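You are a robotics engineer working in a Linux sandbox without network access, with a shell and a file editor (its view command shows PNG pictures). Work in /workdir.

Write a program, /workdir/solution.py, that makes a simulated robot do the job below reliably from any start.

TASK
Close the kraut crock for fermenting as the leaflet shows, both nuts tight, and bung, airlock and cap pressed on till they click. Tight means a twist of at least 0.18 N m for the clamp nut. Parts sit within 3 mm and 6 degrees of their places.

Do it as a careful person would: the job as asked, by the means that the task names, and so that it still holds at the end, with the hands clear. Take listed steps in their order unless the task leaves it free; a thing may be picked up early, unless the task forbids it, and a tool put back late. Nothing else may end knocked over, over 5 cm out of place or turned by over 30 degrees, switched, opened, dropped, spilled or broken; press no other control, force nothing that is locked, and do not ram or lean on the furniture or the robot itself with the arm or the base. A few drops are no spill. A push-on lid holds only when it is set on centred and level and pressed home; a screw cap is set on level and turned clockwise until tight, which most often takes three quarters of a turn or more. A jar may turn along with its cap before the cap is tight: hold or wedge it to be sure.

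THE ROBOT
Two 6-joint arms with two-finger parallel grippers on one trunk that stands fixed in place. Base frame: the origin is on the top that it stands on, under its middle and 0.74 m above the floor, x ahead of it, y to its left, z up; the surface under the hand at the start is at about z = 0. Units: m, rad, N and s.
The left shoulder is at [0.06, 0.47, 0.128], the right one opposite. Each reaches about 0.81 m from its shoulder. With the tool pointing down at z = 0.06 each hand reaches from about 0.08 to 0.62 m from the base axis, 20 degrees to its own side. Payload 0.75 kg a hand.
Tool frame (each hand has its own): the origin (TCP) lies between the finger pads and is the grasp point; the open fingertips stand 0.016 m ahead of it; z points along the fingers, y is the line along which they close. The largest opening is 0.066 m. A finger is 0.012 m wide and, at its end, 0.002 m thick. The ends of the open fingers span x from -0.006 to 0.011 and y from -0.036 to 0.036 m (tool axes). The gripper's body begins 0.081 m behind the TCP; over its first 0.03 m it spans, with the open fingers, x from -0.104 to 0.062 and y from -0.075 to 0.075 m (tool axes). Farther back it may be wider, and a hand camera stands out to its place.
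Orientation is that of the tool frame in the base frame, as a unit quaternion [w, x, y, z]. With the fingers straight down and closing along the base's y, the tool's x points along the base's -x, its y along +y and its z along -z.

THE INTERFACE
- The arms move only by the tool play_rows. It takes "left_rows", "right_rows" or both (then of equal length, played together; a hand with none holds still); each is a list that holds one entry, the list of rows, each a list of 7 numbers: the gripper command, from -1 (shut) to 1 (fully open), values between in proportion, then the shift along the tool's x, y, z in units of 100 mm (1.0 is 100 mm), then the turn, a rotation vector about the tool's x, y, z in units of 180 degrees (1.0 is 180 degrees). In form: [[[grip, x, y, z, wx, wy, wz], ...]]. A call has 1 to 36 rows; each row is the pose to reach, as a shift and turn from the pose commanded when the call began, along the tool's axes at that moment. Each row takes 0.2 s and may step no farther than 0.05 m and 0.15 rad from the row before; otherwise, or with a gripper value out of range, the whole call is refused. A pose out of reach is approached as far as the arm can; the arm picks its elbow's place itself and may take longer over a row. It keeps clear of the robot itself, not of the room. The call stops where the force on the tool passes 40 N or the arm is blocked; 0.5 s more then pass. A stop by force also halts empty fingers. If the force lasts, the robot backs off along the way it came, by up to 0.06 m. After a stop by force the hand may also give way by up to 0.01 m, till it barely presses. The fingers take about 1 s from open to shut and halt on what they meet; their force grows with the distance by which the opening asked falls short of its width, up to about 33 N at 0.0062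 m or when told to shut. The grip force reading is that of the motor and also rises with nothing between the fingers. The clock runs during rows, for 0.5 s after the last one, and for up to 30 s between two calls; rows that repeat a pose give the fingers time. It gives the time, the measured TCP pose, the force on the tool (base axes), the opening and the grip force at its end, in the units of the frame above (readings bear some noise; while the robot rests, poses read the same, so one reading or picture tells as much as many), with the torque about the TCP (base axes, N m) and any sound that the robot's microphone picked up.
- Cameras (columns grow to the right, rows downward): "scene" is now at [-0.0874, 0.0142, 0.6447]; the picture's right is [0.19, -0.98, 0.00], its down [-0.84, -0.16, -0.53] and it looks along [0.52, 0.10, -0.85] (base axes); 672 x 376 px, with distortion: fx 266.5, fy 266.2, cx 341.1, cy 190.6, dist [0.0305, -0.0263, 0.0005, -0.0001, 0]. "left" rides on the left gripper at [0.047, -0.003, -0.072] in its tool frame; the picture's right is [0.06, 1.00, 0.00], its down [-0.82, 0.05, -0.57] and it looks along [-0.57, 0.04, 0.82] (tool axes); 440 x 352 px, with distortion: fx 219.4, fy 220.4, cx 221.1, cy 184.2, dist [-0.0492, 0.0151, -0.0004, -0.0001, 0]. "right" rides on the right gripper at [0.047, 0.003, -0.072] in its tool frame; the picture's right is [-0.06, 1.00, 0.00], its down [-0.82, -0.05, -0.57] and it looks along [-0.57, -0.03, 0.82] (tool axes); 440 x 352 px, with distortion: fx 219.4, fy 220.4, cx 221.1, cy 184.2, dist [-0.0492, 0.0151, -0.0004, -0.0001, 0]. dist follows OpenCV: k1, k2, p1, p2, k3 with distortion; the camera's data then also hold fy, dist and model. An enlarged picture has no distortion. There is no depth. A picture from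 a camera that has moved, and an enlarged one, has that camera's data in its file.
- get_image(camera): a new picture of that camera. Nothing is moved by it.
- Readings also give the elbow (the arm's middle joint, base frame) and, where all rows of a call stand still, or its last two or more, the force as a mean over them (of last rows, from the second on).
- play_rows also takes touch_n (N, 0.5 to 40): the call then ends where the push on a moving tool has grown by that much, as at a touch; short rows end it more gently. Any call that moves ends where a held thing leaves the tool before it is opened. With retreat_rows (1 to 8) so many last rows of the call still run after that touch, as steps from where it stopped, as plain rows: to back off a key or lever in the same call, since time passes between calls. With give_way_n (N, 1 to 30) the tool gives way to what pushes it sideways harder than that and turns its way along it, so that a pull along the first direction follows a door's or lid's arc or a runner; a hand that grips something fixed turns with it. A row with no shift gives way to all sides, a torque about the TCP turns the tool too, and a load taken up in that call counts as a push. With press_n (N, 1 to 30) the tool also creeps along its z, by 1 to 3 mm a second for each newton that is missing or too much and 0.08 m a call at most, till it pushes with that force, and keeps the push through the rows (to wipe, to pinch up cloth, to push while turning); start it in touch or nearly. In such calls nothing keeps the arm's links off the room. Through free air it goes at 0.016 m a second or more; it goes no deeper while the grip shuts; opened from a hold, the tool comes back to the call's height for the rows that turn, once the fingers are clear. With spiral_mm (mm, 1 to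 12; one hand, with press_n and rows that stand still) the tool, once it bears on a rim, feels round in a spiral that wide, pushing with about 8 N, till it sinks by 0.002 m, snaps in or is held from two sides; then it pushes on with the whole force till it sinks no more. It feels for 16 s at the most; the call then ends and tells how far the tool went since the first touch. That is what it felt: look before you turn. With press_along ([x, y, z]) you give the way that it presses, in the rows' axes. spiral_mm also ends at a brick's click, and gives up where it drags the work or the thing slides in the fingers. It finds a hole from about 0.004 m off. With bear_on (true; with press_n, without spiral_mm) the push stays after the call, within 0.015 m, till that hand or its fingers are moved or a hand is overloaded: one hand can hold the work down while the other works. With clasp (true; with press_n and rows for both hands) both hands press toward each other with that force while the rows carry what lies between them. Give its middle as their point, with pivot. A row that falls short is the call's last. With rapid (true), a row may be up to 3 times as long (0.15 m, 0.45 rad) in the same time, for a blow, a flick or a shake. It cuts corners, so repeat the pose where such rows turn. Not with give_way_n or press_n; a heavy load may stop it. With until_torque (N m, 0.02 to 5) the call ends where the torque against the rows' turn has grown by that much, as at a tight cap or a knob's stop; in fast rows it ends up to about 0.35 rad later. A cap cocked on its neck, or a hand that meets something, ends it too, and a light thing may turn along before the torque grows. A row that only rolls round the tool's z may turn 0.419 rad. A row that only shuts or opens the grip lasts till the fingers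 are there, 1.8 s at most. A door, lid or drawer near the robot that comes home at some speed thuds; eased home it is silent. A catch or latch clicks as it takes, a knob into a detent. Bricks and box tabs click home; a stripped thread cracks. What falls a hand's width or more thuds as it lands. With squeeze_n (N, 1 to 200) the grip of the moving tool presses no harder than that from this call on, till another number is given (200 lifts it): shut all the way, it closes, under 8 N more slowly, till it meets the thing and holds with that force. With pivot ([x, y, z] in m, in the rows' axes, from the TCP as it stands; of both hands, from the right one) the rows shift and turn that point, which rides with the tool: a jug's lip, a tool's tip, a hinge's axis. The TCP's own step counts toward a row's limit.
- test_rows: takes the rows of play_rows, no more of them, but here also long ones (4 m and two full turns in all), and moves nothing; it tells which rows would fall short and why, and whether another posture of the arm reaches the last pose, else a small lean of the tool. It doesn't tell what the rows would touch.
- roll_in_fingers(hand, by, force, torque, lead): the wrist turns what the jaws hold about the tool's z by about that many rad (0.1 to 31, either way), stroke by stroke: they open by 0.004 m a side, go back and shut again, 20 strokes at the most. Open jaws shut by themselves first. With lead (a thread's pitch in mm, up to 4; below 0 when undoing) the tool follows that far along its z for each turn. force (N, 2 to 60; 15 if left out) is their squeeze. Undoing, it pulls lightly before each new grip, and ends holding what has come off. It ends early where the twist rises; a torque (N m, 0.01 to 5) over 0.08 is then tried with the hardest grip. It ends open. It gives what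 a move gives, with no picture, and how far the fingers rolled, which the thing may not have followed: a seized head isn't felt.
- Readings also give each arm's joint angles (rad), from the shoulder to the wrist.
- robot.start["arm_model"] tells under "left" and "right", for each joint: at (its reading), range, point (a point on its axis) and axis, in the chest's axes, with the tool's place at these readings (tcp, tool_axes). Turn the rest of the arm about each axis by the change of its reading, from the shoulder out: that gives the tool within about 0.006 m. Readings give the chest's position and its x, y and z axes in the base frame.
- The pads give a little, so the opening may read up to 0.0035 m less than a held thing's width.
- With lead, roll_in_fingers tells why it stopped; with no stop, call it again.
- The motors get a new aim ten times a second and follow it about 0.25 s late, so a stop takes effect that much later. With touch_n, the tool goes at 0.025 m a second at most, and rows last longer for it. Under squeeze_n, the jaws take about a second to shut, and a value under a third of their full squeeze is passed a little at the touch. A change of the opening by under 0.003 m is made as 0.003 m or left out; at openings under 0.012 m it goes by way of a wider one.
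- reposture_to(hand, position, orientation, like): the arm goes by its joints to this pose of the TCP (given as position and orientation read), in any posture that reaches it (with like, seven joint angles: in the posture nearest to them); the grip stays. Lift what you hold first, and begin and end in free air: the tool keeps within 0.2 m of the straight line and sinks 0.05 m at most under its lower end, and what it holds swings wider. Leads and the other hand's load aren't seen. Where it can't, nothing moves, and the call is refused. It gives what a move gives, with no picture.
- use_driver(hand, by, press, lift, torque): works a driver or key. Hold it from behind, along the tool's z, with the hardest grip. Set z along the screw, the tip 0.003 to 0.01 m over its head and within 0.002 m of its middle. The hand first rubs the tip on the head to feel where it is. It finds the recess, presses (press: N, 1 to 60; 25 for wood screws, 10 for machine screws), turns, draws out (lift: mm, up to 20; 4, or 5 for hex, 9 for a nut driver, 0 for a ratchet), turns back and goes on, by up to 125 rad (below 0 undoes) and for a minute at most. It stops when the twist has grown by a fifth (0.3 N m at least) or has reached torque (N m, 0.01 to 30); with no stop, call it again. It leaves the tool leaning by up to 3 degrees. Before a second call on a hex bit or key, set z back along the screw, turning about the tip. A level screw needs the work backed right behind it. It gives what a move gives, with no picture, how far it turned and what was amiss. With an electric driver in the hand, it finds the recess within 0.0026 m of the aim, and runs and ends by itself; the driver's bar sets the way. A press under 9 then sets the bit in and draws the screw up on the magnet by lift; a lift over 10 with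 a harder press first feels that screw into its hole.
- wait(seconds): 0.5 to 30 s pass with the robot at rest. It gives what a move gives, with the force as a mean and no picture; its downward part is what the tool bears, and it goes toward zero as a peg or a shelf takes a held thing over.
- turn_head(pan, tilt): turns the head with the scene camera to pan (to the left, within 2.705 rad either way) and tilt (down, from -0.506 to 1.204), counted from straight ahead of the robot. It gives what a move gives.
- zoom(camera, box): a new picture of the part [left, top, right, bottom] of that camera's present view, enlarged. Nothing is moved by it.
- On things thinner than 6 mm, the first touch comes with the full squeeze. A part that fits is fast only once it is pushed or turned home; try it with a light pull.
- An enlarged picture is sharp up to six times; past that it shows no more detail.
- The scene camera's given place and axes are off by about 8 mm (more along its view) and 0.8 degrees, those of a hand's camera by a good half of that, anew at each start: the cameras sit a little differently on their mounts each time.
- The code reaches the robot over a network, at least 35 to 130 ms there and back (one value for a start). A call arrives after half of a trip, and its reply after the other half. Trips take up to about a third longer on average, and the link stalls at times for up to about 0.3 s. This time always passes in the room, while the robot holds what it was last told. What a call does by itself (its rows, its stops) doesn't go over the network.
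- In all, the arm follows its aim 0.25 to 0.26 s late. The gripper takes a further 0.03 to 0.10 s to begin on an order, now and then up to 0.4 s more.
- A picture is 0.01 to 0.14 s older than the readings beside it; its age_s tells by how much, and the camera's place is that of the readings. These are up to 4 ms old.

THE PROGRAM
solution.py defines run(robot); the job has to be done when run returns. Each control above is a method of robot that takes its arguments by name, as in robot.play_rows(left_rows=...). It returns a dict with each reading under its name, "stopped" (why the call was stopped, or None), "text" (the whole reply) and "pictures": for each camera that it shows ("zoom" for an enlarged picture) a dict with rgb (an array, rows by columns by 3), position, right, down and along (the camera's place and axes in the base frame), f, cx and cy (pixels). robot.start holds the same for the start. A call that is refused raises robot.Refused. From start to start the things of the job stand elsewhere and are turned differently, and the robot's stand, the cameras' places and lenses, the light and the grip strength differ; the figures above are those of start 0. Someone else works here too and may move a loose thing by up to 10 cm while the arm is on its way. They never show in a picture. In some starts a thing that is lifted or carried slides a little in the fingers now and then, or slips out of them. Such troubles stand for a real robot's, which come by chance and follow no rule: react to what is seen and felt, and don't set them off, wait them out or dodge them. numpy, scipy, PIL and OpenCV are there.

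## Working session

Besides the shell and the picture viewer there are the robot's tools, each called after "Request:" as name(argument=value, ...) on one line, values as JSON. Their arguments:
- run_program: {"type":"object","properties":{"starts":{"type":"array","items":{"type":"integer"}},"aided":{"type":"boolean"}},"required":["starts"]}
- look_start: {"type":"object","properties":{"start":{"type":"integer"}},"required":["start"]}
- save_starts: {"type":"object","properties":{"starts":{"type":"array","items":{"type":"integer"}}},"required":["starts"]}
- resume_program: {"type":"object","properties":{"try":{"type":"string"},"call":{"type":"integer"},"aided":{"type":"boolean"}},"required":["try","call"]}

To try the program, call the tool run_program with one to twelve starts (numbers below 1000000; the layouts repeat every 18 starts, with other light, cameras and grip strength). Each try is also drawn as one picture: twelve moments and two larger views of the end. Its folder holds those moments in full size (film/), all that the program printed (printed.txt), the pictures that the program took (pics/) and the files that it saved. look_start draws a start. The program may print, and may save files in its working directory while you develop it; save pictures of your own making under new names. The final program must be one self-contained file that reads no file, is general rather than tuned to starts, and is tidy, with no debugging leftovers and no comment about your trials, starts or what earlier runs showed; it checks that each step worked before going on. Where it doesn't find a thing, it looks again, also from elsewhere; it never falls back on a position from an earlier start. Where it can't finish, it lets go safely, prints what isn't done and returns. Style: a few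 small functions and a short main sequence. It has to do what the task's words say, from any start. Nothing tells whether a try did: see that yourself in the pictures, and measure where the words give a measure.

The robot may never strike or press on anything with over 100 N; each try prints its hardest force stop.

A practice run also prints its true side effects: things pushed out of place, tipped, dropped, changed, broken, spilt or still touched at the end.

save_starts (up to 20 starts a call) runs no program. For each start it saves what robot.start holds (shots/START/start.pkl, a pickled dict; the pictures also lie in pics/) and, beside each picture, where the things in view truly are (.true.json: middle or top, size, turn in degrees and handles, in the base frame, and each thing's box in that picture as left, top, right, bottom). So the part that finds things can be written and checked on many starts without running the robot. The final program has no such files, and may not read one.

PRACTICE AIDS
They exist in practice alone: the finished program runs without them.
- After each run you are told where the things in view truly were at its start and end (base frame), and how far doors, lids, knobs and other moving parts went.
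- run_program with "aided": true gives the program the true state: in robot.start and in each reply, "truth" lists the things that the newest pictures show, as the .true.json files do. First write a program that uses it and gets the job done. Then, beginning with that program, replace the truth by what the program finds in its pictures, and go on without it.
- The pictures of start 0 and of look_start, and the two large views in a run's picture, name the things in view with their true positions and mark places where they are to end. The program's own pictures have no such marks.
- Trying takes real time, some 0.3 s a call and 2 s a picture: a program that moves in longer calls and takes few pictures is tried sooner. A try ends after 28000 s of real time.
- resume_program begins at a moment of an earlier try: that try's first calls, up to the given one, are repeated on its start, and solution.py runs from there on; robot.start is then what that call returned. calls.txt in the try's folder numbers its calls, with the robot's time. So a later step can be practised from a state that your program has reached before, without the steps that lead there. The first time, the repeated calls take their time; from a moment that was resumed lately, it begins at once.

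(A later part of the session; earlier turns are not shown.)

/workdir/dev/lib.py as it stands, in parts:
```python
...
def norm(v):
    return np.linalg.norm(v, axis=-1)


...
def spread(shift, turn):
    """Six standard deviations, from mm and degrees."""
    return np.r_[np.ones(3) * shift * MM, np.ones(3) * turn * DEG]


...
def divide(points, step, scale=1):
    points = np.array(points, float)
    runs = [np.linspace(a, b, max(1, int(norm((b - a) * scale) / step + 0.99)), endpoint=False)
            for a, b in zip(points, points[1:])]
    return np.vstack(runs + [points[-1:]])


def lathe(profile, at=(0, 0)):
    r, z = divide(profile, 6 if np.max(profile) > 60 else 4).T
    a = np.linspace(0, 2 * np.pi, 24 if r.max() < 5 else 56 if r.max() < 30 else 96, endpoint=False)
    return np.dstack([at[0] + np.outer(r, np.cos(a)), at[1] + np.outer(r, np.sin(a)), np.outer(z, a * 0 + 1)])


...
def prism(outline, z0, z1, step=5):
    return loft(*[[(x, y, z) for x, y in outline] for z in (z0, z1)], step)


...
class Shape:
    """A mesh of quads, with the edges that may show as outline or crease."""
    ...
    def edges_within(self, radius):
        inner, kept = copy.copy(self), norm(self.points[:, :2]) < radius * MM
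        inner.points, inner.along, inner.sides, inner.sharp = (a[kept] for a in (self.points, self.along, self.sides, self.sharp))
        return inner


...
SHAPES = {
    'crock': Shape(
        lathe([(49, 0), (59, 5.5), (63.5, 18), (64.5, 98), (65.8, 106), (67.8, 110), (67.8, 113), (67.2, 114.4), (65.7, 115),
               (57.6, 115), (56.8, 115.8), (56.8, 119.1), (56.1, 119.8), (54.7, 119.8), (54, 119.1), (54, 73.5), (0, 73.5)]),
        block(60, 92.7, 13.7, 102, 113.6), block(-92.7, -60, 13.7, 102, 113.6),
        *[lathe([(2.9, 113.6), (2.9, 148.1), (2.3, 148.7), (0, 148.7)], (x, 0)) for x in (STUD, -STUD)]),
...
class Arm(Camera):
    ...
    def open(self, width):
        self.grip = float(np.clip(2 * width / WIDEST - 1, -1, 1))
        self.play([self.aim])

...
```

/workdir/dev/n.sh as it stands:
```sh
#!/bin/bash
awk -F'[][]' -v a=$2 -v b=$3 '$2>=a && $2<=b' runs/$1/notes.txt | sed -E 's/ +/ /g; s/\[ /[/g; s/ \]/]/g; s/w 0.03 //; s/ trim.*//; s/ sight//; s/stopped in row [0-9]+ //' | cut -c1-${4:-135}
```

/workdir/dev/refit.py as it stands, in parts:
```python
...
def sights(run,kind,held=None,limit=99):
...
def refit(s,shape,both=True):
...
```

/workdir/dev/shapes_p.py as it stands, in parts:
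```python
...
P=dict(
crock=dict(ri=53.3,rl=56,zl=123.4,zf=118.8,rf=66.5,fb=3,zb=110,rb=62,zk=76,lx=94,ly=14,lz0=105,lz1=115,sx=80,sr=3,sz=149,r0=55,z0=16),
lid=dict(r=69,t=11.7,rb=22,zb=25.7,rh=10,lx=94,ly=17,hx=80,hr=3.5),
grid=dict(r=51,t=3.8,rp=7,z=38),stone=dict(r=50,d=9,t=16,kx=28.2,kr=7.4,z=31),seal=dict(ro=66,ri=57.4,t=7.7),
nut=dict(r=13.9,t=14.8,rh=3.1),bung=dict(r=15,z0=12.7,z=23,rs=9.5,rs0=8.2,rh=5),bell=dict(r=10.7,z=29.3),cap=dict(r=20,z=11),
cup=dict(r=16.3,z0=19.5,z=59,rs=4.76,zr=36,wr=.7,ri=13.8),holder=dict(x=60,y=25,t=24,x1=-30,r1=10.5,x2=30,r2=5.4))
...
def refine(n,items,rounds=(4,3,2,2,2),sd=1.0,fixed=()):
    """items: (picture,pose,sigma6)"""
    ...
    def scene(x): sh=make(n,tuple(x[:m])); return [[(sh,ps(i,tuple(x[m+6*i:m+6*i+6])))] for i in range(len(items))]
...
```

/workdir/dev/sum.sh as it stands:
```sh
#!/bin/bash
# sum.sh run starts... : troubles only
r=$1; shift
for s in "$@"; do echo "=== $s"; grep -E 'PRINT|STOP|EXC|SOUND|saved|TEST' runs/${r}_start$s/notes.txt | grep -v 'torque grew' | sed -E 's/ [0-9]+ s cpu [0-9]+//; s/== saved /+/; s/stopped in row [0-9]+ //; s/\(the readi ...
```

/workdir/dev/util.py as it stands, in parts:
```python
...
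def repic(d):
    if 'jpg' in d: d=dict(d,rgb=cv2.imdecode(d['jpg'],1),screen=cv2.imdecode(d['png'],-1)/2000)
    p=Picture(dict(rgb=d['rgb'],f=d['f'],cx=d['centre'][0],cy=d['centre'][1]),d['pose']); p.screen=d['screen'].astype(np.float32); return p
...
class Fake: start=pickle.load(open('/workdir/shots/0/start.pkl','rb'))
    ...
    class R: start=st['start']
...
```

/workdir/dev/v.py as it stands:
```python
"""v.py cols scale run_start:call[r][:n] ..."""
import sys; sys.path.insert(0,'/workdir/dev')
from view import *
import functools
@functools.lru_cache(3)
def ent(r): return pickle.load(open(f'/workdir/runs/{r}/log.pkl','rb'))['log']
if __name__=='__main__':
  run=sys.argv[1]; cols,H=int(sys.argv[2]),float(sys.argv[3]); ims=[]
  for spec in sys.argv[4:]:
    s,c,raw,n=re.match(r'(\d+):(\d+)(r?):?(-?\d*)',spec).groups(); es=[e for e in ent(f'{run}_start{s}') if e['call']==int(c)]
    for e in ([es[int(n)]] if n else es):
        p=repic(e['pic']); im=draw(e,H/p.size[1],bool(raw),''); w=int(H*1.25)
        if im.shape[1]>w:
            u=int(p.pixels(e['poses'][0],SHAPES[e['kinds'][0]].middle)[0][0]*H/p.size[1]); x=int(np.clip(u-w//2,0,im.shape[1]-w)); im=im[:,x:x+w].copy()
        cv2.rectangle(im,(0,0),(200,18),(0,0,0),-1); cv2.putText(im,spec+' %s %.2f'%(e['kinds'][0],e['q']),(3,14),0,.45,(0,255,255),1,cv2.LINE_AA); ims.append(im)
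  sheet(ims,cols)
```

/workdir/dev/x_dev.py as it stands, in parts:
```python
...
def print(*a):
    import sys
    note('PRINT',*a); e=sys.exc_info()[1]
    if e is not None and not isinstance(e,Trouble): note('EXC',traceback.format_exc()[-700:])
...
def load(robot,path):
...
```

```bash
cd /workdir; dev/sum.sh 039 39 41 20 33 27 40 35 67; dev/n.sh 039_start33 60 620 130
```

```text
=== 39
[80] +ready [131] +grid [188] +stone1 [328] +stone2 [345] +chk1 [362] +chk2 
=== 41
[71] +ready [82] trying again: the grid is not where it was [172] +grid [261] +stone1 [350] +stone2 [365] +chk1 [381] +chk2 
=== 20
[75] +ready [132] +grid [196] +stone1 [267] +stone2 [283] +chk1 [298] +chk2 
=== 33
[71] +ready [124] +grid [220] trying again: the stone does not sit right [361] trying again: the stone does not sit right [446] +stone1 [558] +stone2 [573] +chk1 [589] +chk2 
=== 27
[73] +ready [138] +grid [201] +stone1 [259] +stone2 [274] +chk1 [288] +chk2 
=== 40
[71] +ready [128] +grid [214] +stone1 [304] +stone2 [320] +chk1 [336] +chk2 
=== 35
[71] +ready [150] +grid [216] +stone1 [298] +stone2 [313] +chk1 [328] +chk2 
=== 67
[76] +ready [130] +grid [194] +stone1 [291] +stone2 [307] +chk1 [323] +chk2 
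[71] == saved ready 132 s cpu 31
[90] picked grid left cost 2.5 lean 20 w 12.6 [0.3 -0.2 0.6 -0.7 0.2 0.1]
[95] grid l 0.69 0.75 own 0.73/0.82 [-0.7 2. 153.8] true [-1.1 0.9 153.] 0 mis [2.1 60.2 0.2]
[98] grid l 0.67 0.78 own 0.70/0.90 [-0.4 1.3 147.9] true [-1.1 0.9 147.] 0 mis [1.3 54.3 0.1]
[105] grid l 0.67 0.79 own 0.77/0.91 [-0.1 -0.7 132.6] true [-0.9 -1.1 132.] 1 mis [0.7 39. 0.2]
[108] grid l 0.67 0.73 own 0.86/0.80 [-0.6 -0.6 104.8] true [-0.9 -1.1 104.] 1 mis [0.9 11.2 0.7]
[118] grid l 0.66 0.72 own 0.98/0.40 [-0.5 -0.6 94.4] true [-0.9 -1.1 94.] 0 mis [0.8 0.8 0.2]
[124] grid l 0.7 0.78 own 0.94/0.96 [-0.6 -0.6 94.5] true [-0.9 -1.1 94.] 0 mis [0.9 0.9 0.5]
[124] == saved grid 180 s cpu 40
[146] picked stone left cost 3.3 lean 19 w 14.7 [-0.1 -0.3 2.1 -0.1 0.2 -0.1]
[150] stone l 0.66 0.78 own 0.60/0.54 [-1. 30.8 152.6] true [-1.5 29. 150.] 0 mis [1.6 59. 2.3]
[153] stone l 0.64 0.77 own 0.61/0.56 [0.2 30.7 143.9] true [-0.6 29.1 141.] 2 mis [1.2 50.4 0.1]
[161] stone l 0.67 0.77 own 0.81/0.79 [-0.6 28.8 129.] true [-1.3 27. 127.] 2 mis [1. 35.5 1.3]
[164] stone l 0.62 0.83 own 0.42/0.00 [-1.2 30.1 97.8] true [-1.4 28. 96.] 3 mis [1.3 4.3 0.8]
[175] stone l 0.61 0.83 own 0.48/0.00 [-1.1 29. 95.7] true [-1.2 26. 94.] 0 mis [1.2 2.2 0.5]
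[177] stone l 0.6 0.87 own 0.68/0.00 [-1.2 28.7 95.7] true [-1.2 26. 94.] 0 mis [1.4 2.1 0.6]
[187] stone l 0.58 0.85 own 0.71/0.00 [-1.5 28.5 95.7] true [-2.2 25.9 94.] 0 mis [1.9 2.1 0.1]
[189] stone l 0.55 0.85 own 0.68/0.00 [-1.7 28.4 95.7] true [-2.2 25.9 94.] 0 mis [2.1 2.2 0.2]
[200] stone l 0.58 0.84 own 0.63/0.00 [-1.2 28.4 95.8] true [-0.2 26.2 94.] 0 mis [1.7 2.2 0.4]
[202] stone l 0.6 0.84 own 0.65/0.00 [-1.5 28.2 95.8] true [-1.2 26. 94.] 0 mis [2. 2.2 0.4]
[214] stone l 0.65 0.83 own 0.61/0.00 [-1.1 29.9 95.8] true [-0.3 27.2 94.] 0 mis [1.2 2.2 0.6]
[220] stone l 0.64 0.79 own 0.82/0.91 [-1.9 27.2 94.1] true [-1.3 27. 94.] 0 mis [3. 0.5 0.5]
[220] PRINT trying again: the stone does not sit right
[237] stone r 0.57 0.76 own 0.95/0.76 [-2.1 27.2 95.5] true [-1.3 27. 94.] 0 mis [3.1 2. 2.3]
[251] picked stone right cost 2.7 lean 6 w 14.7 [2.2 -2.5 2.1 2.5 0.4 2.4]
[255] stone r 0.71 0.7 own 0.83/0.44 [2.2 27.8 154.4] true [2.5 28.5 152.] 3 mis [2.8 60.8 3.7]
[259] stone r 0.71 0.75 own 0.78/0.55 [0.4 29.6 140.3] true [1.3 30.4 138.] 6 mis [0.5 46.8 0.3]
[267] stone r 0.61 0.76 own 0.84/0.52 [0.4 29.8 127.2] true [0.3 30.3 125.] 5 mis [0.5 33.7 1.1]
[270] stone r 0.77 0.66 own 0.91/0.00 [1. 31.4 106.] true [1.3 30.4 102.] 6 mis [2.1 12.5 1.3]
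[278] stone r 0.78 0.76 own 0.98/0.00 [-0.2 28.2 100.] true [-0.4 28.2 96.] 3 mis [1.4 6.4 2.1]
[291] stone r 0.73 0.68 own 0.95/0.00 [0.8 27.1 96.7] true [-0.2 26.2 94.] 0 mis [2.5 3.1 1.]
[293] stone r 0.74 0.75 own 0.97/0.00 [1. 27. 96.7] true [-0.2 26.2 94.] 0 mis [2.8 3.1 0.9]
[301] stone r 0.58 0.77 own 0.97/0.00 [1.3 29.4 100.2] true [0.4 29.3 98.] 1 mis [1.3 6.6 1.2]
[307] stone r 0.59 0.67 own 0.98/0.00 [-0.3 27.4 97.7] true [-0.4 28.2 96.] 1 mis [2.1 4.2 1.2]
[309] stone r 0.61 0.76 own 0.98/0.00 [-0.2 27.2 97.7] true [-1.3 27. 96.] 1 mis [2.3 4.2 1.2]
[315] stone r 0.78 0.77 own 0.96/0.00 [-0.1 29.4 99.8] true [-0.6 29.1 98.] 1 mis [0.2 6.3 1.3]
[327] stone r 0.76 0.78 own 0.96/0.00 [0.1 27. 96.4] true [-0.3 27.2 95.] 1 mis [2.6 2.8 1.6]
[329] stone r 0.83 0.76 own 0.97/0.00 [-0.2 26.8 96.4] true [-0.3 27.2 95.] 1 mis [2.7 2.8 1.6]
[336] stone r 0.72 0.78 own 0.96/0.00 [2.2 30.4 100.8] true [2.3 30.5 99.] 1 mis [2.4 7.2 1.6]
[343] stone r 0.75 0.76 own 0.97/0.00 [-0.2 30.2 99.8] true [-0.7 30.1 98.] 0 mis [0.7 6.3 1.2]
[355] stone r 0.79 0.76 own 0.96/0.00 [-0.7 26.7 96.] true [-1.3 27. 94.] 0 mis [2.9 2.5 0.6]
[361] stone r 0.68 0.77 own 0.94/0.45 [0.6 26.6 94.2] true [-0.3 27.2 94.] 0 mis [3. 0.6 1.2]
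[361] PRINT trying again: the stone does not sit right
[378] stone r 0.73 0.77 own 0.91/0.84 [-0. 26.3 93.1] true [-0.3 27.2 94.] 0 mis [3.3 -0.4 0.4]
[392] picked stone right cost 3.9 lean 19 w 14.7 [0.3 -0.8 3.5 -2.6 -0.9 -0.2]
[396] stone r 0.74 0.74 own 0.79/0.78 [-1.1 29.9 151.8] true [-1.7 30. 150.] 2 mis [1.2 58.2 0.8]
[399] stone r 0.74 0.74 own 0.79/0.74 [0.8 28.7 145.4] true [0.6 28.3 144.] 1 mis [1.2 51.8 0.9]
[404] stone r 0.76 0.75 own 0.87/0.72 [0.4 29.6 128.4] true [-0.6 29.1 127.] 2 mis [0.4 34.9 0.8]
[407] stone r 0.65 0.73 own 0.27/0.00 [1.1 29.3 104.9] true [0.6 28.3 104.] 2 mis [1.1 11.3 0.5]
[420] stone r 0.68 0.77 own 0.45/0.00 [2. 29.4 94.9] true [1.6 28.4 94.] 0 mis [2. 1.3 0.4]
[422] stone r 0.66 0.78 own 0.54/0.00 [2.5 28. 94.7] true [1.7 27.4 94.] 0 mis [3. 1.1 8.6]
[425] stone r 0.67 0.68 own 0.55/0.31 [-0.1 29.8 99.9] true [-0.7 30.1 99.] 7 mis [0.3 6.3 0.4]
[432] stone r 0.7 0.72 own 0.72/0.15 [1.8 29.9 95.] true [1.4 29.4 94.] 0 mis [1.8 1.4 0.5]
[434] stone r 0.67 0.7 own 0.83/0.15 [1.7 29.8 95.] true [1.4 29.4 94.] 0 mis [1.8 1.4 0.8]
[440] stone r 0.69 0.7 own 0.88/0.15 [0.1 29.3 95.2] true [-0.4 28.2 95.] 0 mis [0.3 1.6 1.4]
[446] stone r 0.79 0.78 own 0.95/0.82 [0.8 27.6 93.8] true [0.7 27.3 94.] 0 mis [2.1 0.3 0.7]
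[446] == saved stone1 518 s cpu 104
[467] picked stone left cost 3.7 lean 0 w 14.7 [0. -0.1 0.6 0.1 -0.1 0.1]
[501] picked stone right cost 2.7 lean 20 w 14.7 [-0.2 0.5 1.4 0.1 -0.3 -0.1]
[507] stone r 0.69 0.75 own 0.57/0.60 [-0.7 -30.2 149.8] true [-1.4 -29.4 150.] 1 mis [1. 56.2 0.5]
[510] stone r 0.79 0.81 own 0.82/0.97 [0.9 -28. 144.8] true [0.3 -27.2 145.] 1 mis [1.8 51.3 3.]
[519] stone r 0.63 0.79 own 0.81/0.97 [0.5 -29.8 129.6] true [-0.4 -29.3 129.] 3 mis [0.6 36.1 0.7]
[522] stone r 0.72 0.77 own 0.86/0.78 [0. -30.2 99.7] true [-0.3 -30.3 99.] 2 mis [0.7 6.1 0.7]
[535] stone r 0.68 0.81 own 0.82/0.96 [2.3 -31.3 94.4] true [1.8 -31. 94.] 0 mis [2.9 0.8 0.7]
[537] stone r 0.68 0.7 own 0.92/0.42 [1.3 -31. 94.8] true [1.8 -31. 94.] 0 mis [2. 1.2 2.4]
[544] stone r 0.62 0.72 own 0.91/0.58 [-0.1 -29.8 100.9] true [0.7 -30.1 100.] 1 mis [0.3 7.3 2.2]
[552] stone r 0.6 0.69 own 0.96/0.41 [-0.1 -30.4 95.7] true [0.7 -30.1 95.] 2 mis [0.8 2.1 1.]
[558] stone r 0.65 0.75 own 0.89/0.86 [-1.2 -30. 94.4] true [-0.4 -29.3 94.] 0 mis [1.3 0.8 3.7]
[558] == saved stone2 619 s cpu 122
[573] stone r 0.58 0.76 own 0.99/0.75 [1.9 30.4 93.4] true [0.3 30.3 94.] 0 mis [2.1 -0.2 2.9]
[573] == saved chk1 631 s cpu 126
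[589] stone r 0.68 0.81 own 0.93/0.86 [0.3 -29.4 94.9] true [-0.4 -29.3 94.] 0 mis [0.4 1.4 1.6]
[589] == saved chk2 644 s cpu 130
```

```bash
cd /workdir && cat dev/z.py | head -30; python3 dev/z.py 039 3 560 62 33:153:0 33:153:1 33:259:0 33:259:1 33:175:0 33:510:0
```

```text
"""z.py run cols size radius_mm start:call[r]:n ... crops round first body"""
import sys; sys.path.insert(0,'/workdir/dev')
from v import *
run=sys.argv[1]; cols,H,R=int(sys.argv[2]),int(sys.argv[3]),float(sys.argv[4]); ims=[]
for spec in sys.argv[5:]:
    s,c,raw,n=re.match(r'(\d+):(\d+)(r?):?(-?\d*)',spec).groups(); es=[e for e in ent(f'{run}_start{s}') if e['call']==int(c)]
    for e in ([es[int(n)]] if n else es):
        p=repic(e['pic']); uv,z=p.pixels(e['poses'][0],SHAPES[e['kinds'][0]].middle); r=R*MM*p.f/float(z); k=H/2/r
        M=np.array([[k,0,H/2-k*uv[0]],[0,k,H/2-k*uv[1]]])
        im=cv2.warpAffine((255*(p.rgb[...,::-1]/255.)**.65).astype(np.uint8),M,(H,H),flags=cv2.INTER_CUBIC)
        if not raw:
            B=[(SHAPES[a],T) for a,T in zip(e['kinds'],e['poses'])]; D=p.depths(B)
            for j,(sh,T) in enumerate(B):
                for u,v in p.pixels(T,sh.points[p.visible(sh,T,D)])[0]@M[:,:2].T+M[:,2]: cv2.circle(im,(int(u*8),int(v*8)),8,(0,255,0) if j else (255,0,255),-1,cv2.LINE_AA,3)
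        cv2.putText(im,spec,(3,14),0,.45,(0,255,255),1,cv2.LINE_AA); ims.append(im)
sheet(ims,cols)
```

View /workdir/tmp/a.png

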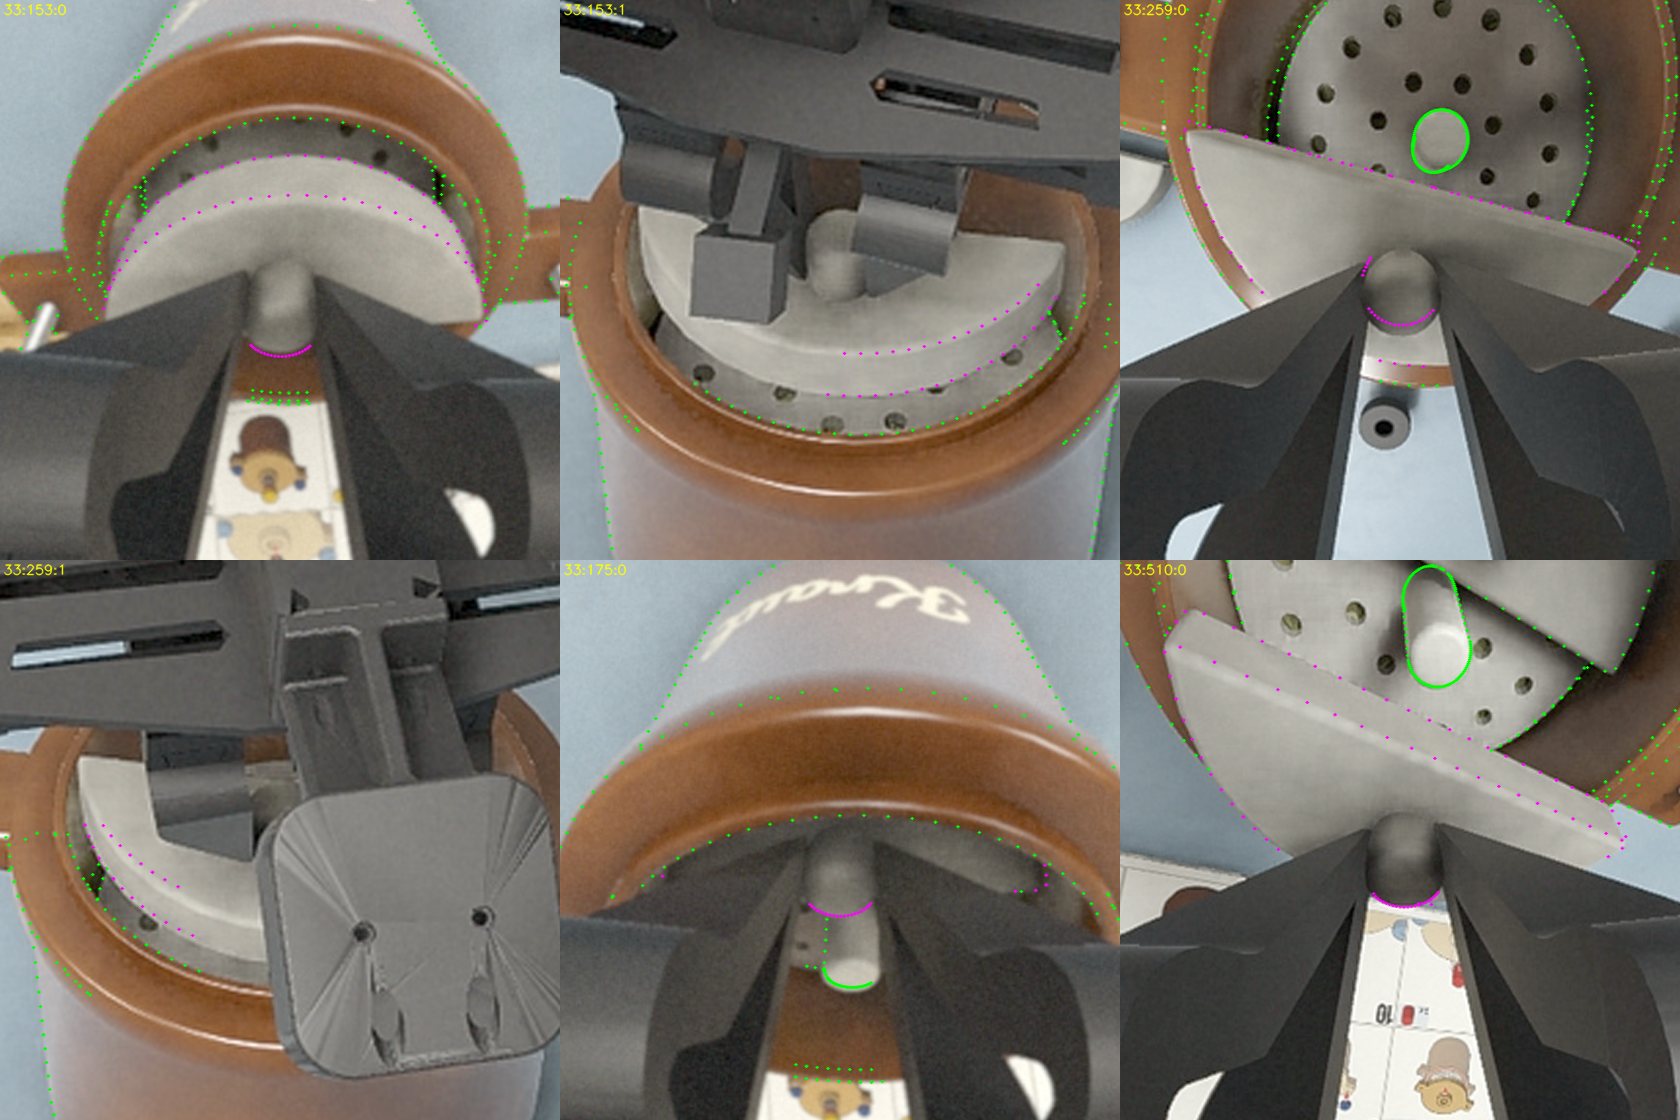

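```bash
cd /workdir && python3 - <<'E'
import json,glob
for f in glob.glob('shots/[0-2]/pics/*scene.true.json'):
    d=json.load(open(f)); 
    for t in (d if isinstance(d,list) else d.get('things',d)):
        if f.startswith('shots/0') or 'stone' in t['name']: print({k:v for k,v in t.items() if k not in('box',)})
E
cat dev/shapes_p.py | head -70
```

```text
{'name': 'weight stone', 'centre': [0.409, 0.253, 0.016], 'size': [0.098, 0.041, 0.031], 'yaw': -79.0, 'tilt': 0, 'foot_top_z': [0.0, 0.031]}
{'name': 'weight stone', 'centre': [0.306, 0.223, 0.016], 'size': [0.098, 0.041, 0.031], 'yaw': -101.0, 'tilt': 0, 'foot_top_z': [0.0, 0.031]}
{'name': 'kraut crock', 'centre': [0.299, 0.114, 0.075], 'size': [0.188, 0.133, 0.149], 'yaw': -105.0, 'tilt': 0, 'foot_top_z': [0.0, 0.149]}
{'name': 'pressing grid', 'centre': [0.235, 0.333, 0.019], 'size': [0.102, 0.102, 0.038], 'yaw': 171.0, 'tilt': 0, 'foot_top_z': [0.0, 0.038]}
{'name': 'weight stone', 'centre': [0.457, 0.386, 0.016], 'size': [0.098, 0.041, 0.031], 'yaw': -103.0, 'tilt': 0, 'foot_top_z': [0.0, 0.031]}
{'name': 'weight stone', 'centre': [0.472, 0.165, 0.016], 'size': [0.098, 0.041, 0.031], 'yaw': 37.0, 'tilt': 0, 'foot_top_z': [0.0, 0.031]}
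{'name': 'rubber seal', 'centre': [0.405, 0.564, 0.004], 'size': [0.132, 0.132, 0.008], 'yaw': 166.0, 'tilt': 0, 'foot_top_z': [0.0, 0.008]}
{'name': 'crock lid', 'centre': [0.376, -0.151, 0.013], 'size': [0.188, 0.138, 0.026], 'yaw': -91.0, 'tilt': 0, 'foot_top_z': [0.0, 0.026]}
{'name': 'airlock bell', 'centre': [0.497, 0.054, 0.015], 'size': [0.022, 0.022, 0.029], 'yaw': -60.0, 'tilt': 0, 'foot_top_z': [0.0, 0.029]}
{'name': 'clamp nut', 'centre': [0.069, 0.177, 0.008], 'size': [0.028, 0.028, 0.015], 'yaw': -13.0, 'tilt': 0, 'foot_top_z': [0.0, 0.015]}
{'name': 'clamp nut', 'centre': [0.422, 0.051, 0.008], 'size': [0.028, 0.028, 0.015], 'yaw': 4.0, 'tilt': 0, 'foot_top_z': [0.0, 0.015]}
{'name': 'rubber bung', 'centre': [0.267, -0.229, 0.012], 'size': [0.03, 0.03, 0.023], 'yaw': -174.0, 'tilt': 0, 'foot_top_z': [0.0, 0.023]}
{'name': 'airlock cup', 'centre': [0.155, 0.061, 0.017], 'size': [0.033, 0.033, 0.059], 'yaw': -36.0, 'tilt': 90, 'foot_top_z': [0.0, 0.033]}
{'name': 'dust cap', 'centre': [0.149, -0.288, 0.006], 'size': [0.04, 0.04, 0.011], 'yaw': -39.0, 'tilt': 0, 'foot_top_z': [0.0, 0.011]}
{'name': 'airlock holder', 'centre': [0.235, -0.07, 0.012], 'size': [0.12, 0.05, 0.024], 'yaw': -90.0, 'tilt': 0, 'foot_top_z': [0.0, 0.024]}
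{'name': 'kraut crock leaflet', 'centre': [0.644, 0.1, 0.133], 'size': [0.42, 0.193, 0.265], 'yaw': -90.0, 'tilt': 0, 'foot_top_z': [0.0, 0.265]}
{'name': 'weight stone', 'centre': [0.35, 0.167, 0.016], 'size': [0.098, 0.041, 0.031], 'yaw': -88.0, 'tilt': 0, 'foot_top_z': [0.0, 0.031]}
{'name': 'weight stone', 'centre': [0.422, 0.331, 0.016], 'size': [0.098, 0.041, 0.031], 'yaw': 18.0, 'tilt': 0, 'foot_top_z': [0.0, 0.031]}
from util import *
import inspect,lib
exec(inspect.getsource(lib.Shape).replace('< 0.99999]','< 2]').replace("corners[np.unique(np.round(corners / 0.005), axis=0, return_index=True)[1]]","None").replace("< 0.3) & creases","< 0.3) & creases & (norm(edges[:,2])*norm(edges[:,3])>.5)"))
def lug(x0,x1,y,z0,z1,b):
    def rr(y,x1,c): return [(x0,-y),(x1-c,-y),(x1,-y+c),(x1,y-c),(x1-c,y),(x0,y)]
    return prism(rr(y,x1,b),z0,z1)
P=dict(
crock=dict(ri=53.3,rl=56,zl=123.4,zf=118.8,rf=66.5,fb=3,zb=110,rb=62,zk=76,lx=94,ly=14,lz0=105,lz1=115,sx=80,sr=3,sz=149,r0=55,z0=16),
lid=dict(r=69,t=11.7,rb=22,zb=25.7,rh=10,lx=94,ly=17,hx=80,hr=3.5),
grid=dict(r=51,t=3.8,rp=7,z=38),stone=dict(r=50,d=9,t=16,kx=28.2,kr=7.4,z=31),seal=dict(ro=66,ri=57.4,t=7.7),
nut=dict(r=13.9,t=14.8,rh=3.1),bung=dict(r=15,z0=12.7,z=23,rs=9.5,rs0=8.2,rh=5),bell=dict(r=10.7,z=29.3),cap=dict(r=20,z=11),
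cup=dict(r=16.3,z0=19.5,z=59,rs=4.76,zr=36,wr=.7,ri=13.8),holder=dict(x=60,y=25,t=24,x1=-30,r1=10.5,x2=30,r2=5.4))
def crock(ri,rl,zl,zf,rf,fb,zb,rb,zk,lx,ly,lz0,lz1,sx,sr,sz,r0,z0):
    return Shape(lathe([(r0,0),(r0*.3+rb*.7,z0*.3),(rb,z0),(rb,zb-8),(rf-1,zb-3),(rf,zb),(rf,zf-fb),(rf-.3*fb,zf-.3*fb),(rf-fb,zf),(rl,zf),(rl,zl),(ri,zl),(ri,zk),(0,zk)]),
      block(60,lx,ly,lz0,lz1),block(-lx,-60,ly,lz0,lz1),*[lathe([(sr,lz1),(sr,sz-.6),(sr-.6,sz),(0,sz)],(s*sx,0)) for s in(-1,1)])
def lid(r,t,rb,zb,rh,lx,ly,hx,hr): return Shape(prism([(lx,ly),*arc(r,ly),(-lx,ly),(-lx,-ly),*-arc(r,ly),(lx,-ly)],0,t),lathe([(rb,t),(rb,zb),(rh,zb),(rh,t)]),bore(hr,t,hx),bore(hr,t,-hx))
def grid(r,t,rp,z): return Shape(lathe([(0,0),(r,0),(r,t),(rp,t),(rp,z-2),(rp-.6,z-.6),(rp-2,z),(0,z)]))
def stone(r,d,t,kx,kr,z): return Shape(prism(arc(r,d),0,t),lathe([(kr,t),(kr,z-2),(kr-.6,z-.6),(kr-2,z),(0,z)],(0,kx)))
def seal(ro,ri,t): return Shape(lathe([(ri,t/2),(ri,0),(ro,0),(ro,t),(ri,t),(ri,t/2)]))
def nut(r,t,rh): return Shape(lathe([(rh,5),(rh,0),(r,0),(r,t),(rh,t),(rh,t-5)]))
def bung(r,z0,z,rs,rs0,rh): return Shape(lathe([(0,0),(rs0,0),(rs,z0),(r,z0),(r,z-.8),(r-.8,z),(rh,z),(rh,z-5)]))
def bell(r,z): return Shape(lathe([(0,0),(r,0),(r,z-1),(r-1,z),(0,z)]))
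def cap(r,z): return Shape(lathe([(0,0),(r,0),(r,z-1),(r-1,z),(0,z)]))
def band(r,z,w): return lathe([(r-.1,z-w),(r+.05,z-w),(r+.05,z+w),(r-.1,z+w)])
def cup(r,z0,z,rs,zr,wr,ri): return Shape(lathe([(0,0),(rs-1,0),(rs,2),(rs,z0),(r-1,z0),(r,z0+1),(r,z),(ri,z),(ri,z0+3)]),band(r,zr,wr))
def holder(x,y,t,x1,r1,x2,r2): return Shape(block(-x,x,y,0,t),bore(r1,t,x1),bore(r2,t,x2))
import functools
@functools.lru_cache(64)
def make(n,d=None): return globals()[n](**{k:v+.0137*np.sin(i*7.+1)+(d[i] if d else 0) for i,(k,v) in enumerate(P[n].items())})
def refine(n,items,rounds=(4,3,2,2,2),sd=1.0,fixed=()):
    """items: (picture,pose,sigma6)"""
    m=len(P[n]); mids=[apply(T,SHAPES[n].middle) for p,T,s in items]
    @functools.lru_cache(2000)
    def ps(i,x): return nudge_about(mids[i],np.array(x))@items[i][1]
    def scene(x): sh=make(n,tuple(x[:m])); return [[(sh,ps(i,tuple(x[m+6*i:m+6*i+6])))] for i in range(len(items))]
    r=fit([p for p,T,s in items],scene,np.r_[[1e-4 if k in fixed else sd for k in P[n]],np.ravel([s for p,T,s in items])],rounds)
    print(n,len(items),'q %.2f'%r.quality(),' '.join('%s=%.2f'%(k,v+d+.0137*np.sin(list(P[n]).index(k)*7.+1))+('?' if c>.1**2 else '') for (k,v),d,c in zip(P[n].items(),r.x,np.diag(r.covariance))),flush=True)
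    return scene(r.x)
```

```bash
cd /workdir && python3 - <<'E'
import sys; sys.path.insert(0,'dev')
from v import *
out=[]
for s in (39,41,20,33,27,40,35,67):
    es=[e for e in ent(f'039_start{s}') if e['tag']=='m' and e['kinds'][0]=='stone' and e['pic']['pose'][2,3]<.3 and e['poses'][0][2,3]<.005 and e['q']>.6]
    out+=[f"{s}:{e['call']}r:0" for e in es[:1]]
print(' '.join(out))
open('tmp/l.txt','w').write(' '.join(out[:4]))
E
python3 dev/z.py 039 2 700 52 $(cat tmp/l.txt)
```

```text
39:144r:0 41:184r:0 20:146r:0 33:137r:0 27:150r:0 40:142r:0 35:163r:0 67:143r:0
```

View /workdir/tmp/a.png

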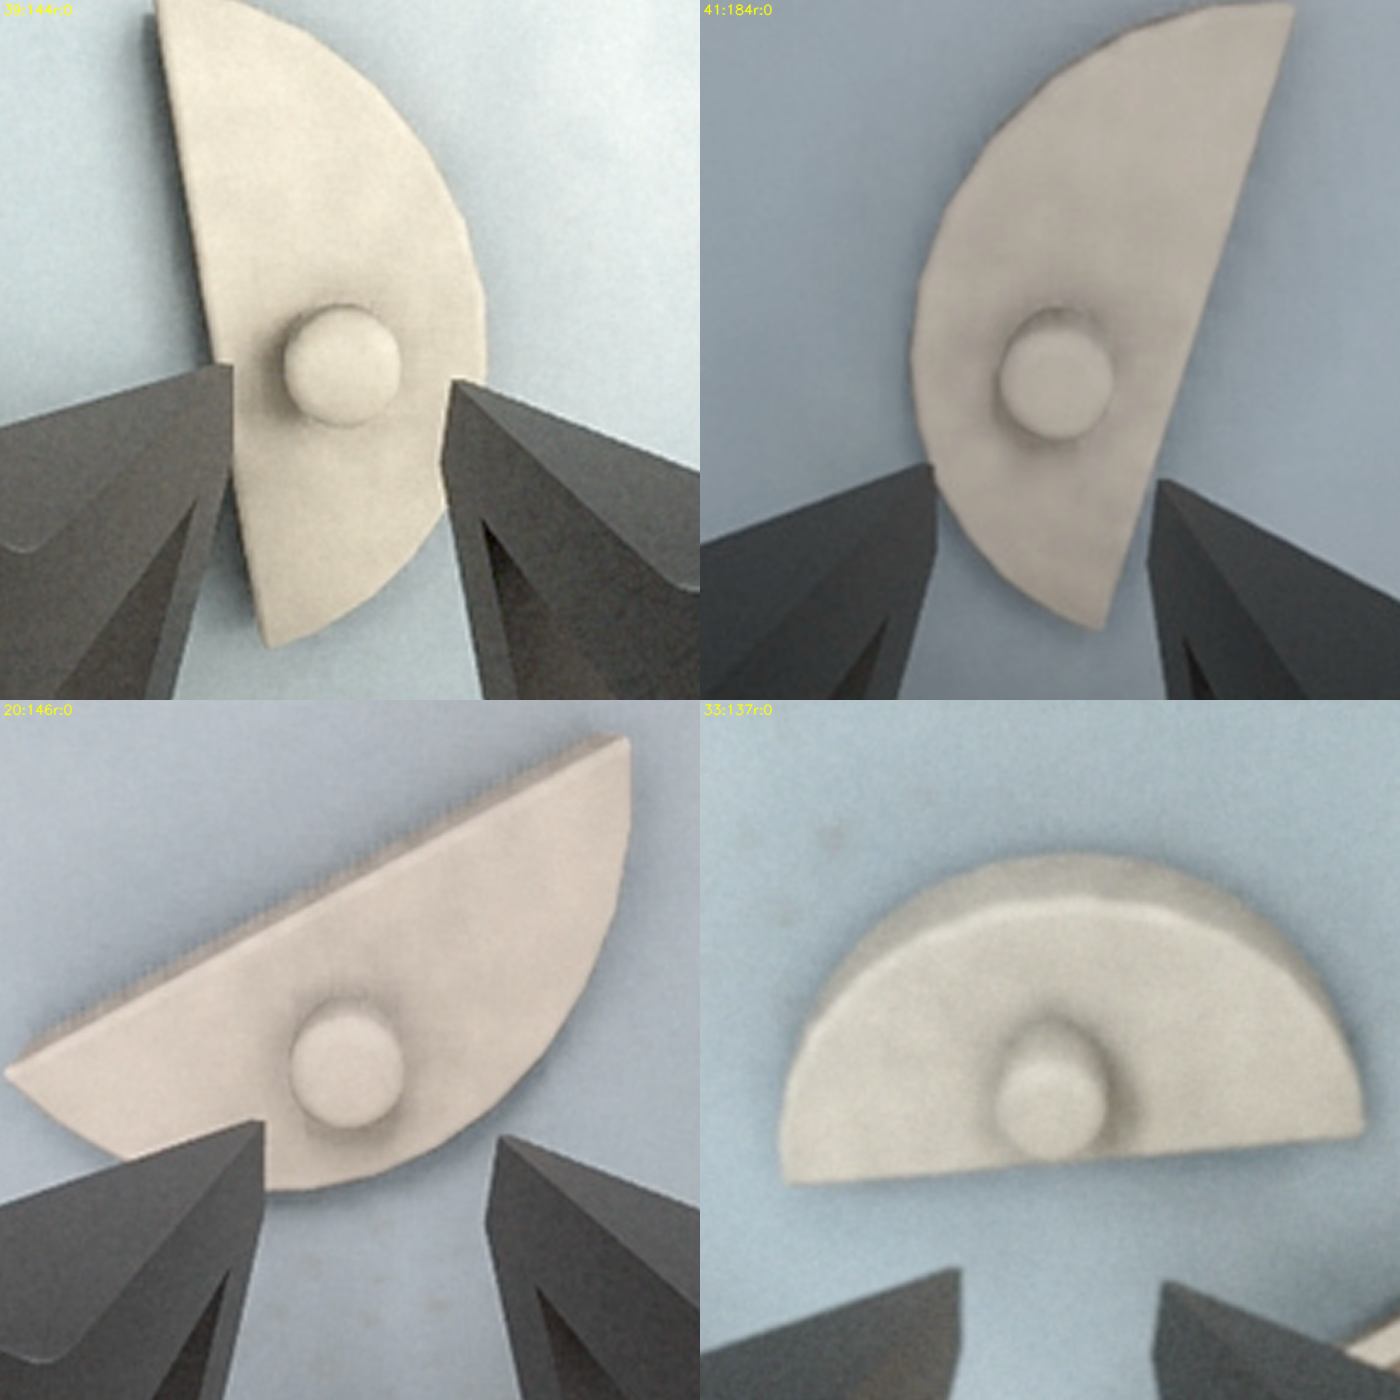

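```bash
cd /workdir && cat > tmp/st1.py <<'E'
import sys; sys.path.insert(0,'dev')
from shapes_p import *
import shapes_p as sp
from v import ent
def arcn(r,d,n):
    a=np.linspace(np.arcsin(d/r),np.pi-np.arcsin(d/r),n); return r*np.c_[np.cos(a),np.sin(a)]
def stack(outlines):
    O=np.array(outlines); idx=np.r_[np.arange(len(O[0])-1).repeat(2)+np.tile([0,.5],len(O[0])-1),len(O[0])-1+np.arange(14)/14]
    O=np.concatenate([O,O[:,:1]],1); i=idx.astype(int); f=(idx-i)[None,:,None]; R=O[:,i]*(1-f)+O[:,i+1]*f
    return np.vstack([R[:1]*0+R[0].mean(0),R,R[-1:]*0+R[-1].mean(0)])
N=int(sys.argv[1])
def st2(r,d,t,c,cb,kx,kr,z,kc):
    o=lambda i,h:np.c_[arcn(r-i,d+i,N),np.full(N,h)]
    return Shape(stack([o(cb,0),o(0,cb),o(0,t/2),o(0,t-c),o(c,t)]),lathe([(kr,t),(kr,z-kc),(kr-.3*kc,z-.3*kc),(kr-kc,z),(0,z)],(0,kx)))
sp.st2=st2; P['st2']=dict(r=50,d=9,t=15,c=.7,cb=.6,kx=28,kr=7.9,z=31,kc=2.2); SHAPES['st2']=SHAPES['stone']
items=[]
for s in (39,41,20,33,27,40,35,67):
    E=[e for e in ent(f'039_start{s}') if e['kinds'][0]=='stone' and e['pic']['pose'][2,3]<.4 and e['q']>.6]
    for e in [e for e in E if e['tag']=='m' and e['poses'][0][2,3]<.005][:2]: items.append((repic(e['pic']),e['poses'][0],spread(3,[1,1,3])))
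    for e in [e for e in E if e['tag']=='m' and .02<e['poses'][0][2,3]<.06][:1]: items.append((repic(e['pic']),e['poses'][0],spread(3,2)))
refine('st2',items,fixed=('r',))
E
for n in 13 15 17; do python3 tmp/st1.py $n & done; wait
```

```text
st2 24 q 0.92 r=50.01 d=9.17? t=14.96? c=0.76? cb=0.92? kx=28.19? kr=7.75? z=30.45? kc=2.59?
st2 24 q 0.90 r=50.01 d=9.13? t=15.02? c=0.69? cb=1.05? kx=28.12? kr=7.75? z=30.47? kc=2.54?
st2 24 q 0.91 r=50.01 d=9.18? t=15.02? c=0.71? cb=0.74? kx=28.17? kr=7.76? z=30.44? kc=2.59?
```

```bash
cd /workdir && cat > tmp/st2.py <<'E'
import sys; sys.path.insert(0,'dev')
from refit import *
def arcn(r,d,n):
    a=np.linspace(np.arcsin(d/r),np.pi-np.arcsin(d/r),n); return r*np.c_[np.cos(a),np.sin(a)]
def stack(outlines,step=5):
    O=np.hstack(outlines); R=divide([*O,O[0]],step*len(outlines)**.5)[:-1].reshape(-1,len(outlines),3).transpose(1,0,2)
    L=[R[0]*0+R[0].mean(0),*R,R[-1]*0+R[-1].mean(0)]
    return np.vstack([np.linspace(a,b,int(norm(b-a).mean()/step)+1,endpoint=False) for a,b in zip(L,L[1:])]+[L[-1:]])
def st2(r=50,d=9.15,t=15,c=.75,cb=.9,kx=28.15,kr=7.75,z=30.5,kc=2.6,N=15):
    o=lambda i,h:np.c_[arcn(r-i,d+i,N),np.full(N,h)]
    return Shape(stack([o(cb,0),o(0,cb),o(0,t-c),o(c,t)]),lathe([(kr,t),(kr,z-kc),(kr-.3*kc,z-.3*kc),(kr-kc,z),(0,z)],(0,kx)))
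def st3(r=49.9,d=9.2,t=14.6,kx=28.15,kr=7.75,z=30.5,kc=2.6,N=15):
    return Shape(prism(arcn(r,d,N),0,t),lathe([(kr,t),(kr,z-kc),(kr-.3*kc,z-.3*kc),(kr-kc,z),(0,z)],(0,kx)))
sh={'old':SHAPES['stone'],'bev':st2(),'bev13':st2(N=13),'sharp':st3()}[sys.argv[1]]
S=[s for s in sights('039','stone',limit=14)]
for name,sel,shape in (('high',lambda s:s['true'][2]>.115,sh),('sunk',lambda s:s['true'][2]<.115,sh.edges_within(46))):
  for both in (False,True):
    R=[(s,refit(s,shape,both)) for s in S if sel(s)]
    e=np.array([r['e'] for s,r in R]); dt=np.array([abs(r['tilt']-s['tilt']) for s,r in R])
    print(sys.argv[1],name,both,len(R),'rms',np.sqrt((e**2).mean(0)).round(2),'depth mean %.2f'%np.mean([r['depth'] for s,r in R]),'lat>2: %d'%(norm(e[:,:2])>2).sum(),'tilt err %.2f max %.1f'%(dt.mean(),dt.max()),'q',np.mean([r['q'] for s,r in R],0).round(2),flush=True)
E
nproc; for n in old bev bev13 sharp; do OMP_NUM_THREADS=1 python3 tmp/st2.py $n > tmp/o_$n.txt 2>&1 & done; wait; cat tmp/o_old.txt tmp/o_bev.txt tmp/o_bev13.txt tmp/o_sharp.txt
```

```text
2
old high False 53 rms [0.72 0.54 1.  ] depth mean -0.43 lat>2: 1 tilt err 0.62 max 2.8 q [0.76 0.  ]
old high True 53 rms [0.65 0.57 0.79] depth mean -0.19 lat>2: 1 tilt err 0.65 max 2.8 q [0.76 0.77]
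old sunk False 59 rms [1.04 0.49 0.88] depth mean -0.47 lat>2: 8 tilt err 0.68 max 2.8 q [0.79 0.  ]
old sunk True 59 rms [1.03 0.5  0.86] depth mean -0.44 lat>2: 8 tilt err 0.69 max 2.8 q [0.8  0.57]
bev high False 53 rms [0.69 0.54 0.8 ] depth mean -0.37 lat>2: 0 tilt err 0.63 max 3.5 q [0.84 0.  ]
bev high True 53 rms [0.55 0.52 0.63] depth mean -0.19 lat>2: 0 tilt err 0.53 max 3.3 q [0.85 0.9 ]
bev sunk False 59 rms [1.03 0.48 0.96] depth mean -0.41 lat>2: 8 tilt err 0.71 max 2.8 q [0.77 0.  ]
bev sunk True 59 rms [1.03 0.5  0.93] depth mean -0.44 lat>2: 8 tilt err 0.71 max 3.3 q [0.78 0.54]
bev13 high False 53 rms [0.61 0.51 0.79] depth mean -0.38 lat>2: 0 tilt err 0.62 max 3.0 q [0.84 0.  ]
bev13 high True 53 rms [0.58 0.51 0.67] depth mean -0.25 lat>2: 0 tilt err 0.57 max 3.1 q [0.84 0.89]
bev13 sunk False 59 rms [1.03 0.48 0.96] depth mean -0.41 lat>2: 8 tilt err 0.71 max 2.8 q [0.78 0.  ]
bev13 sunk True 59 rms [1.03 0.5  0.93] depth mean -0.44 lat>2: 8 tilt err 0.70 max 2.8 q [0.78 0.54]
sharp high False 53 rms [0.76 0.59 0.91] depth mean -0.33 lat>2: 1 tilt err 0.65 max 3.2 q [0.77 0.  ]
sharp high True 53 rms [0.72 0.63 0.8 ] depth mean -0.21 lat>2: 0 tilt err 0.61 max 3.4 q [0.76 0.76]
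sharp sunk False 59 rms [1.05 0.47 0.98] depth mean -0.32 lat>2: 8 tilt err 0.74 max 2.8 q [0.77 0.  ]
sharp sunk True 59 rms [1.04 0.48 0.96] depth mean -0.47 lat>2: 8 tilt err 0.83 max 3.1 q [0.77 0.56]
```

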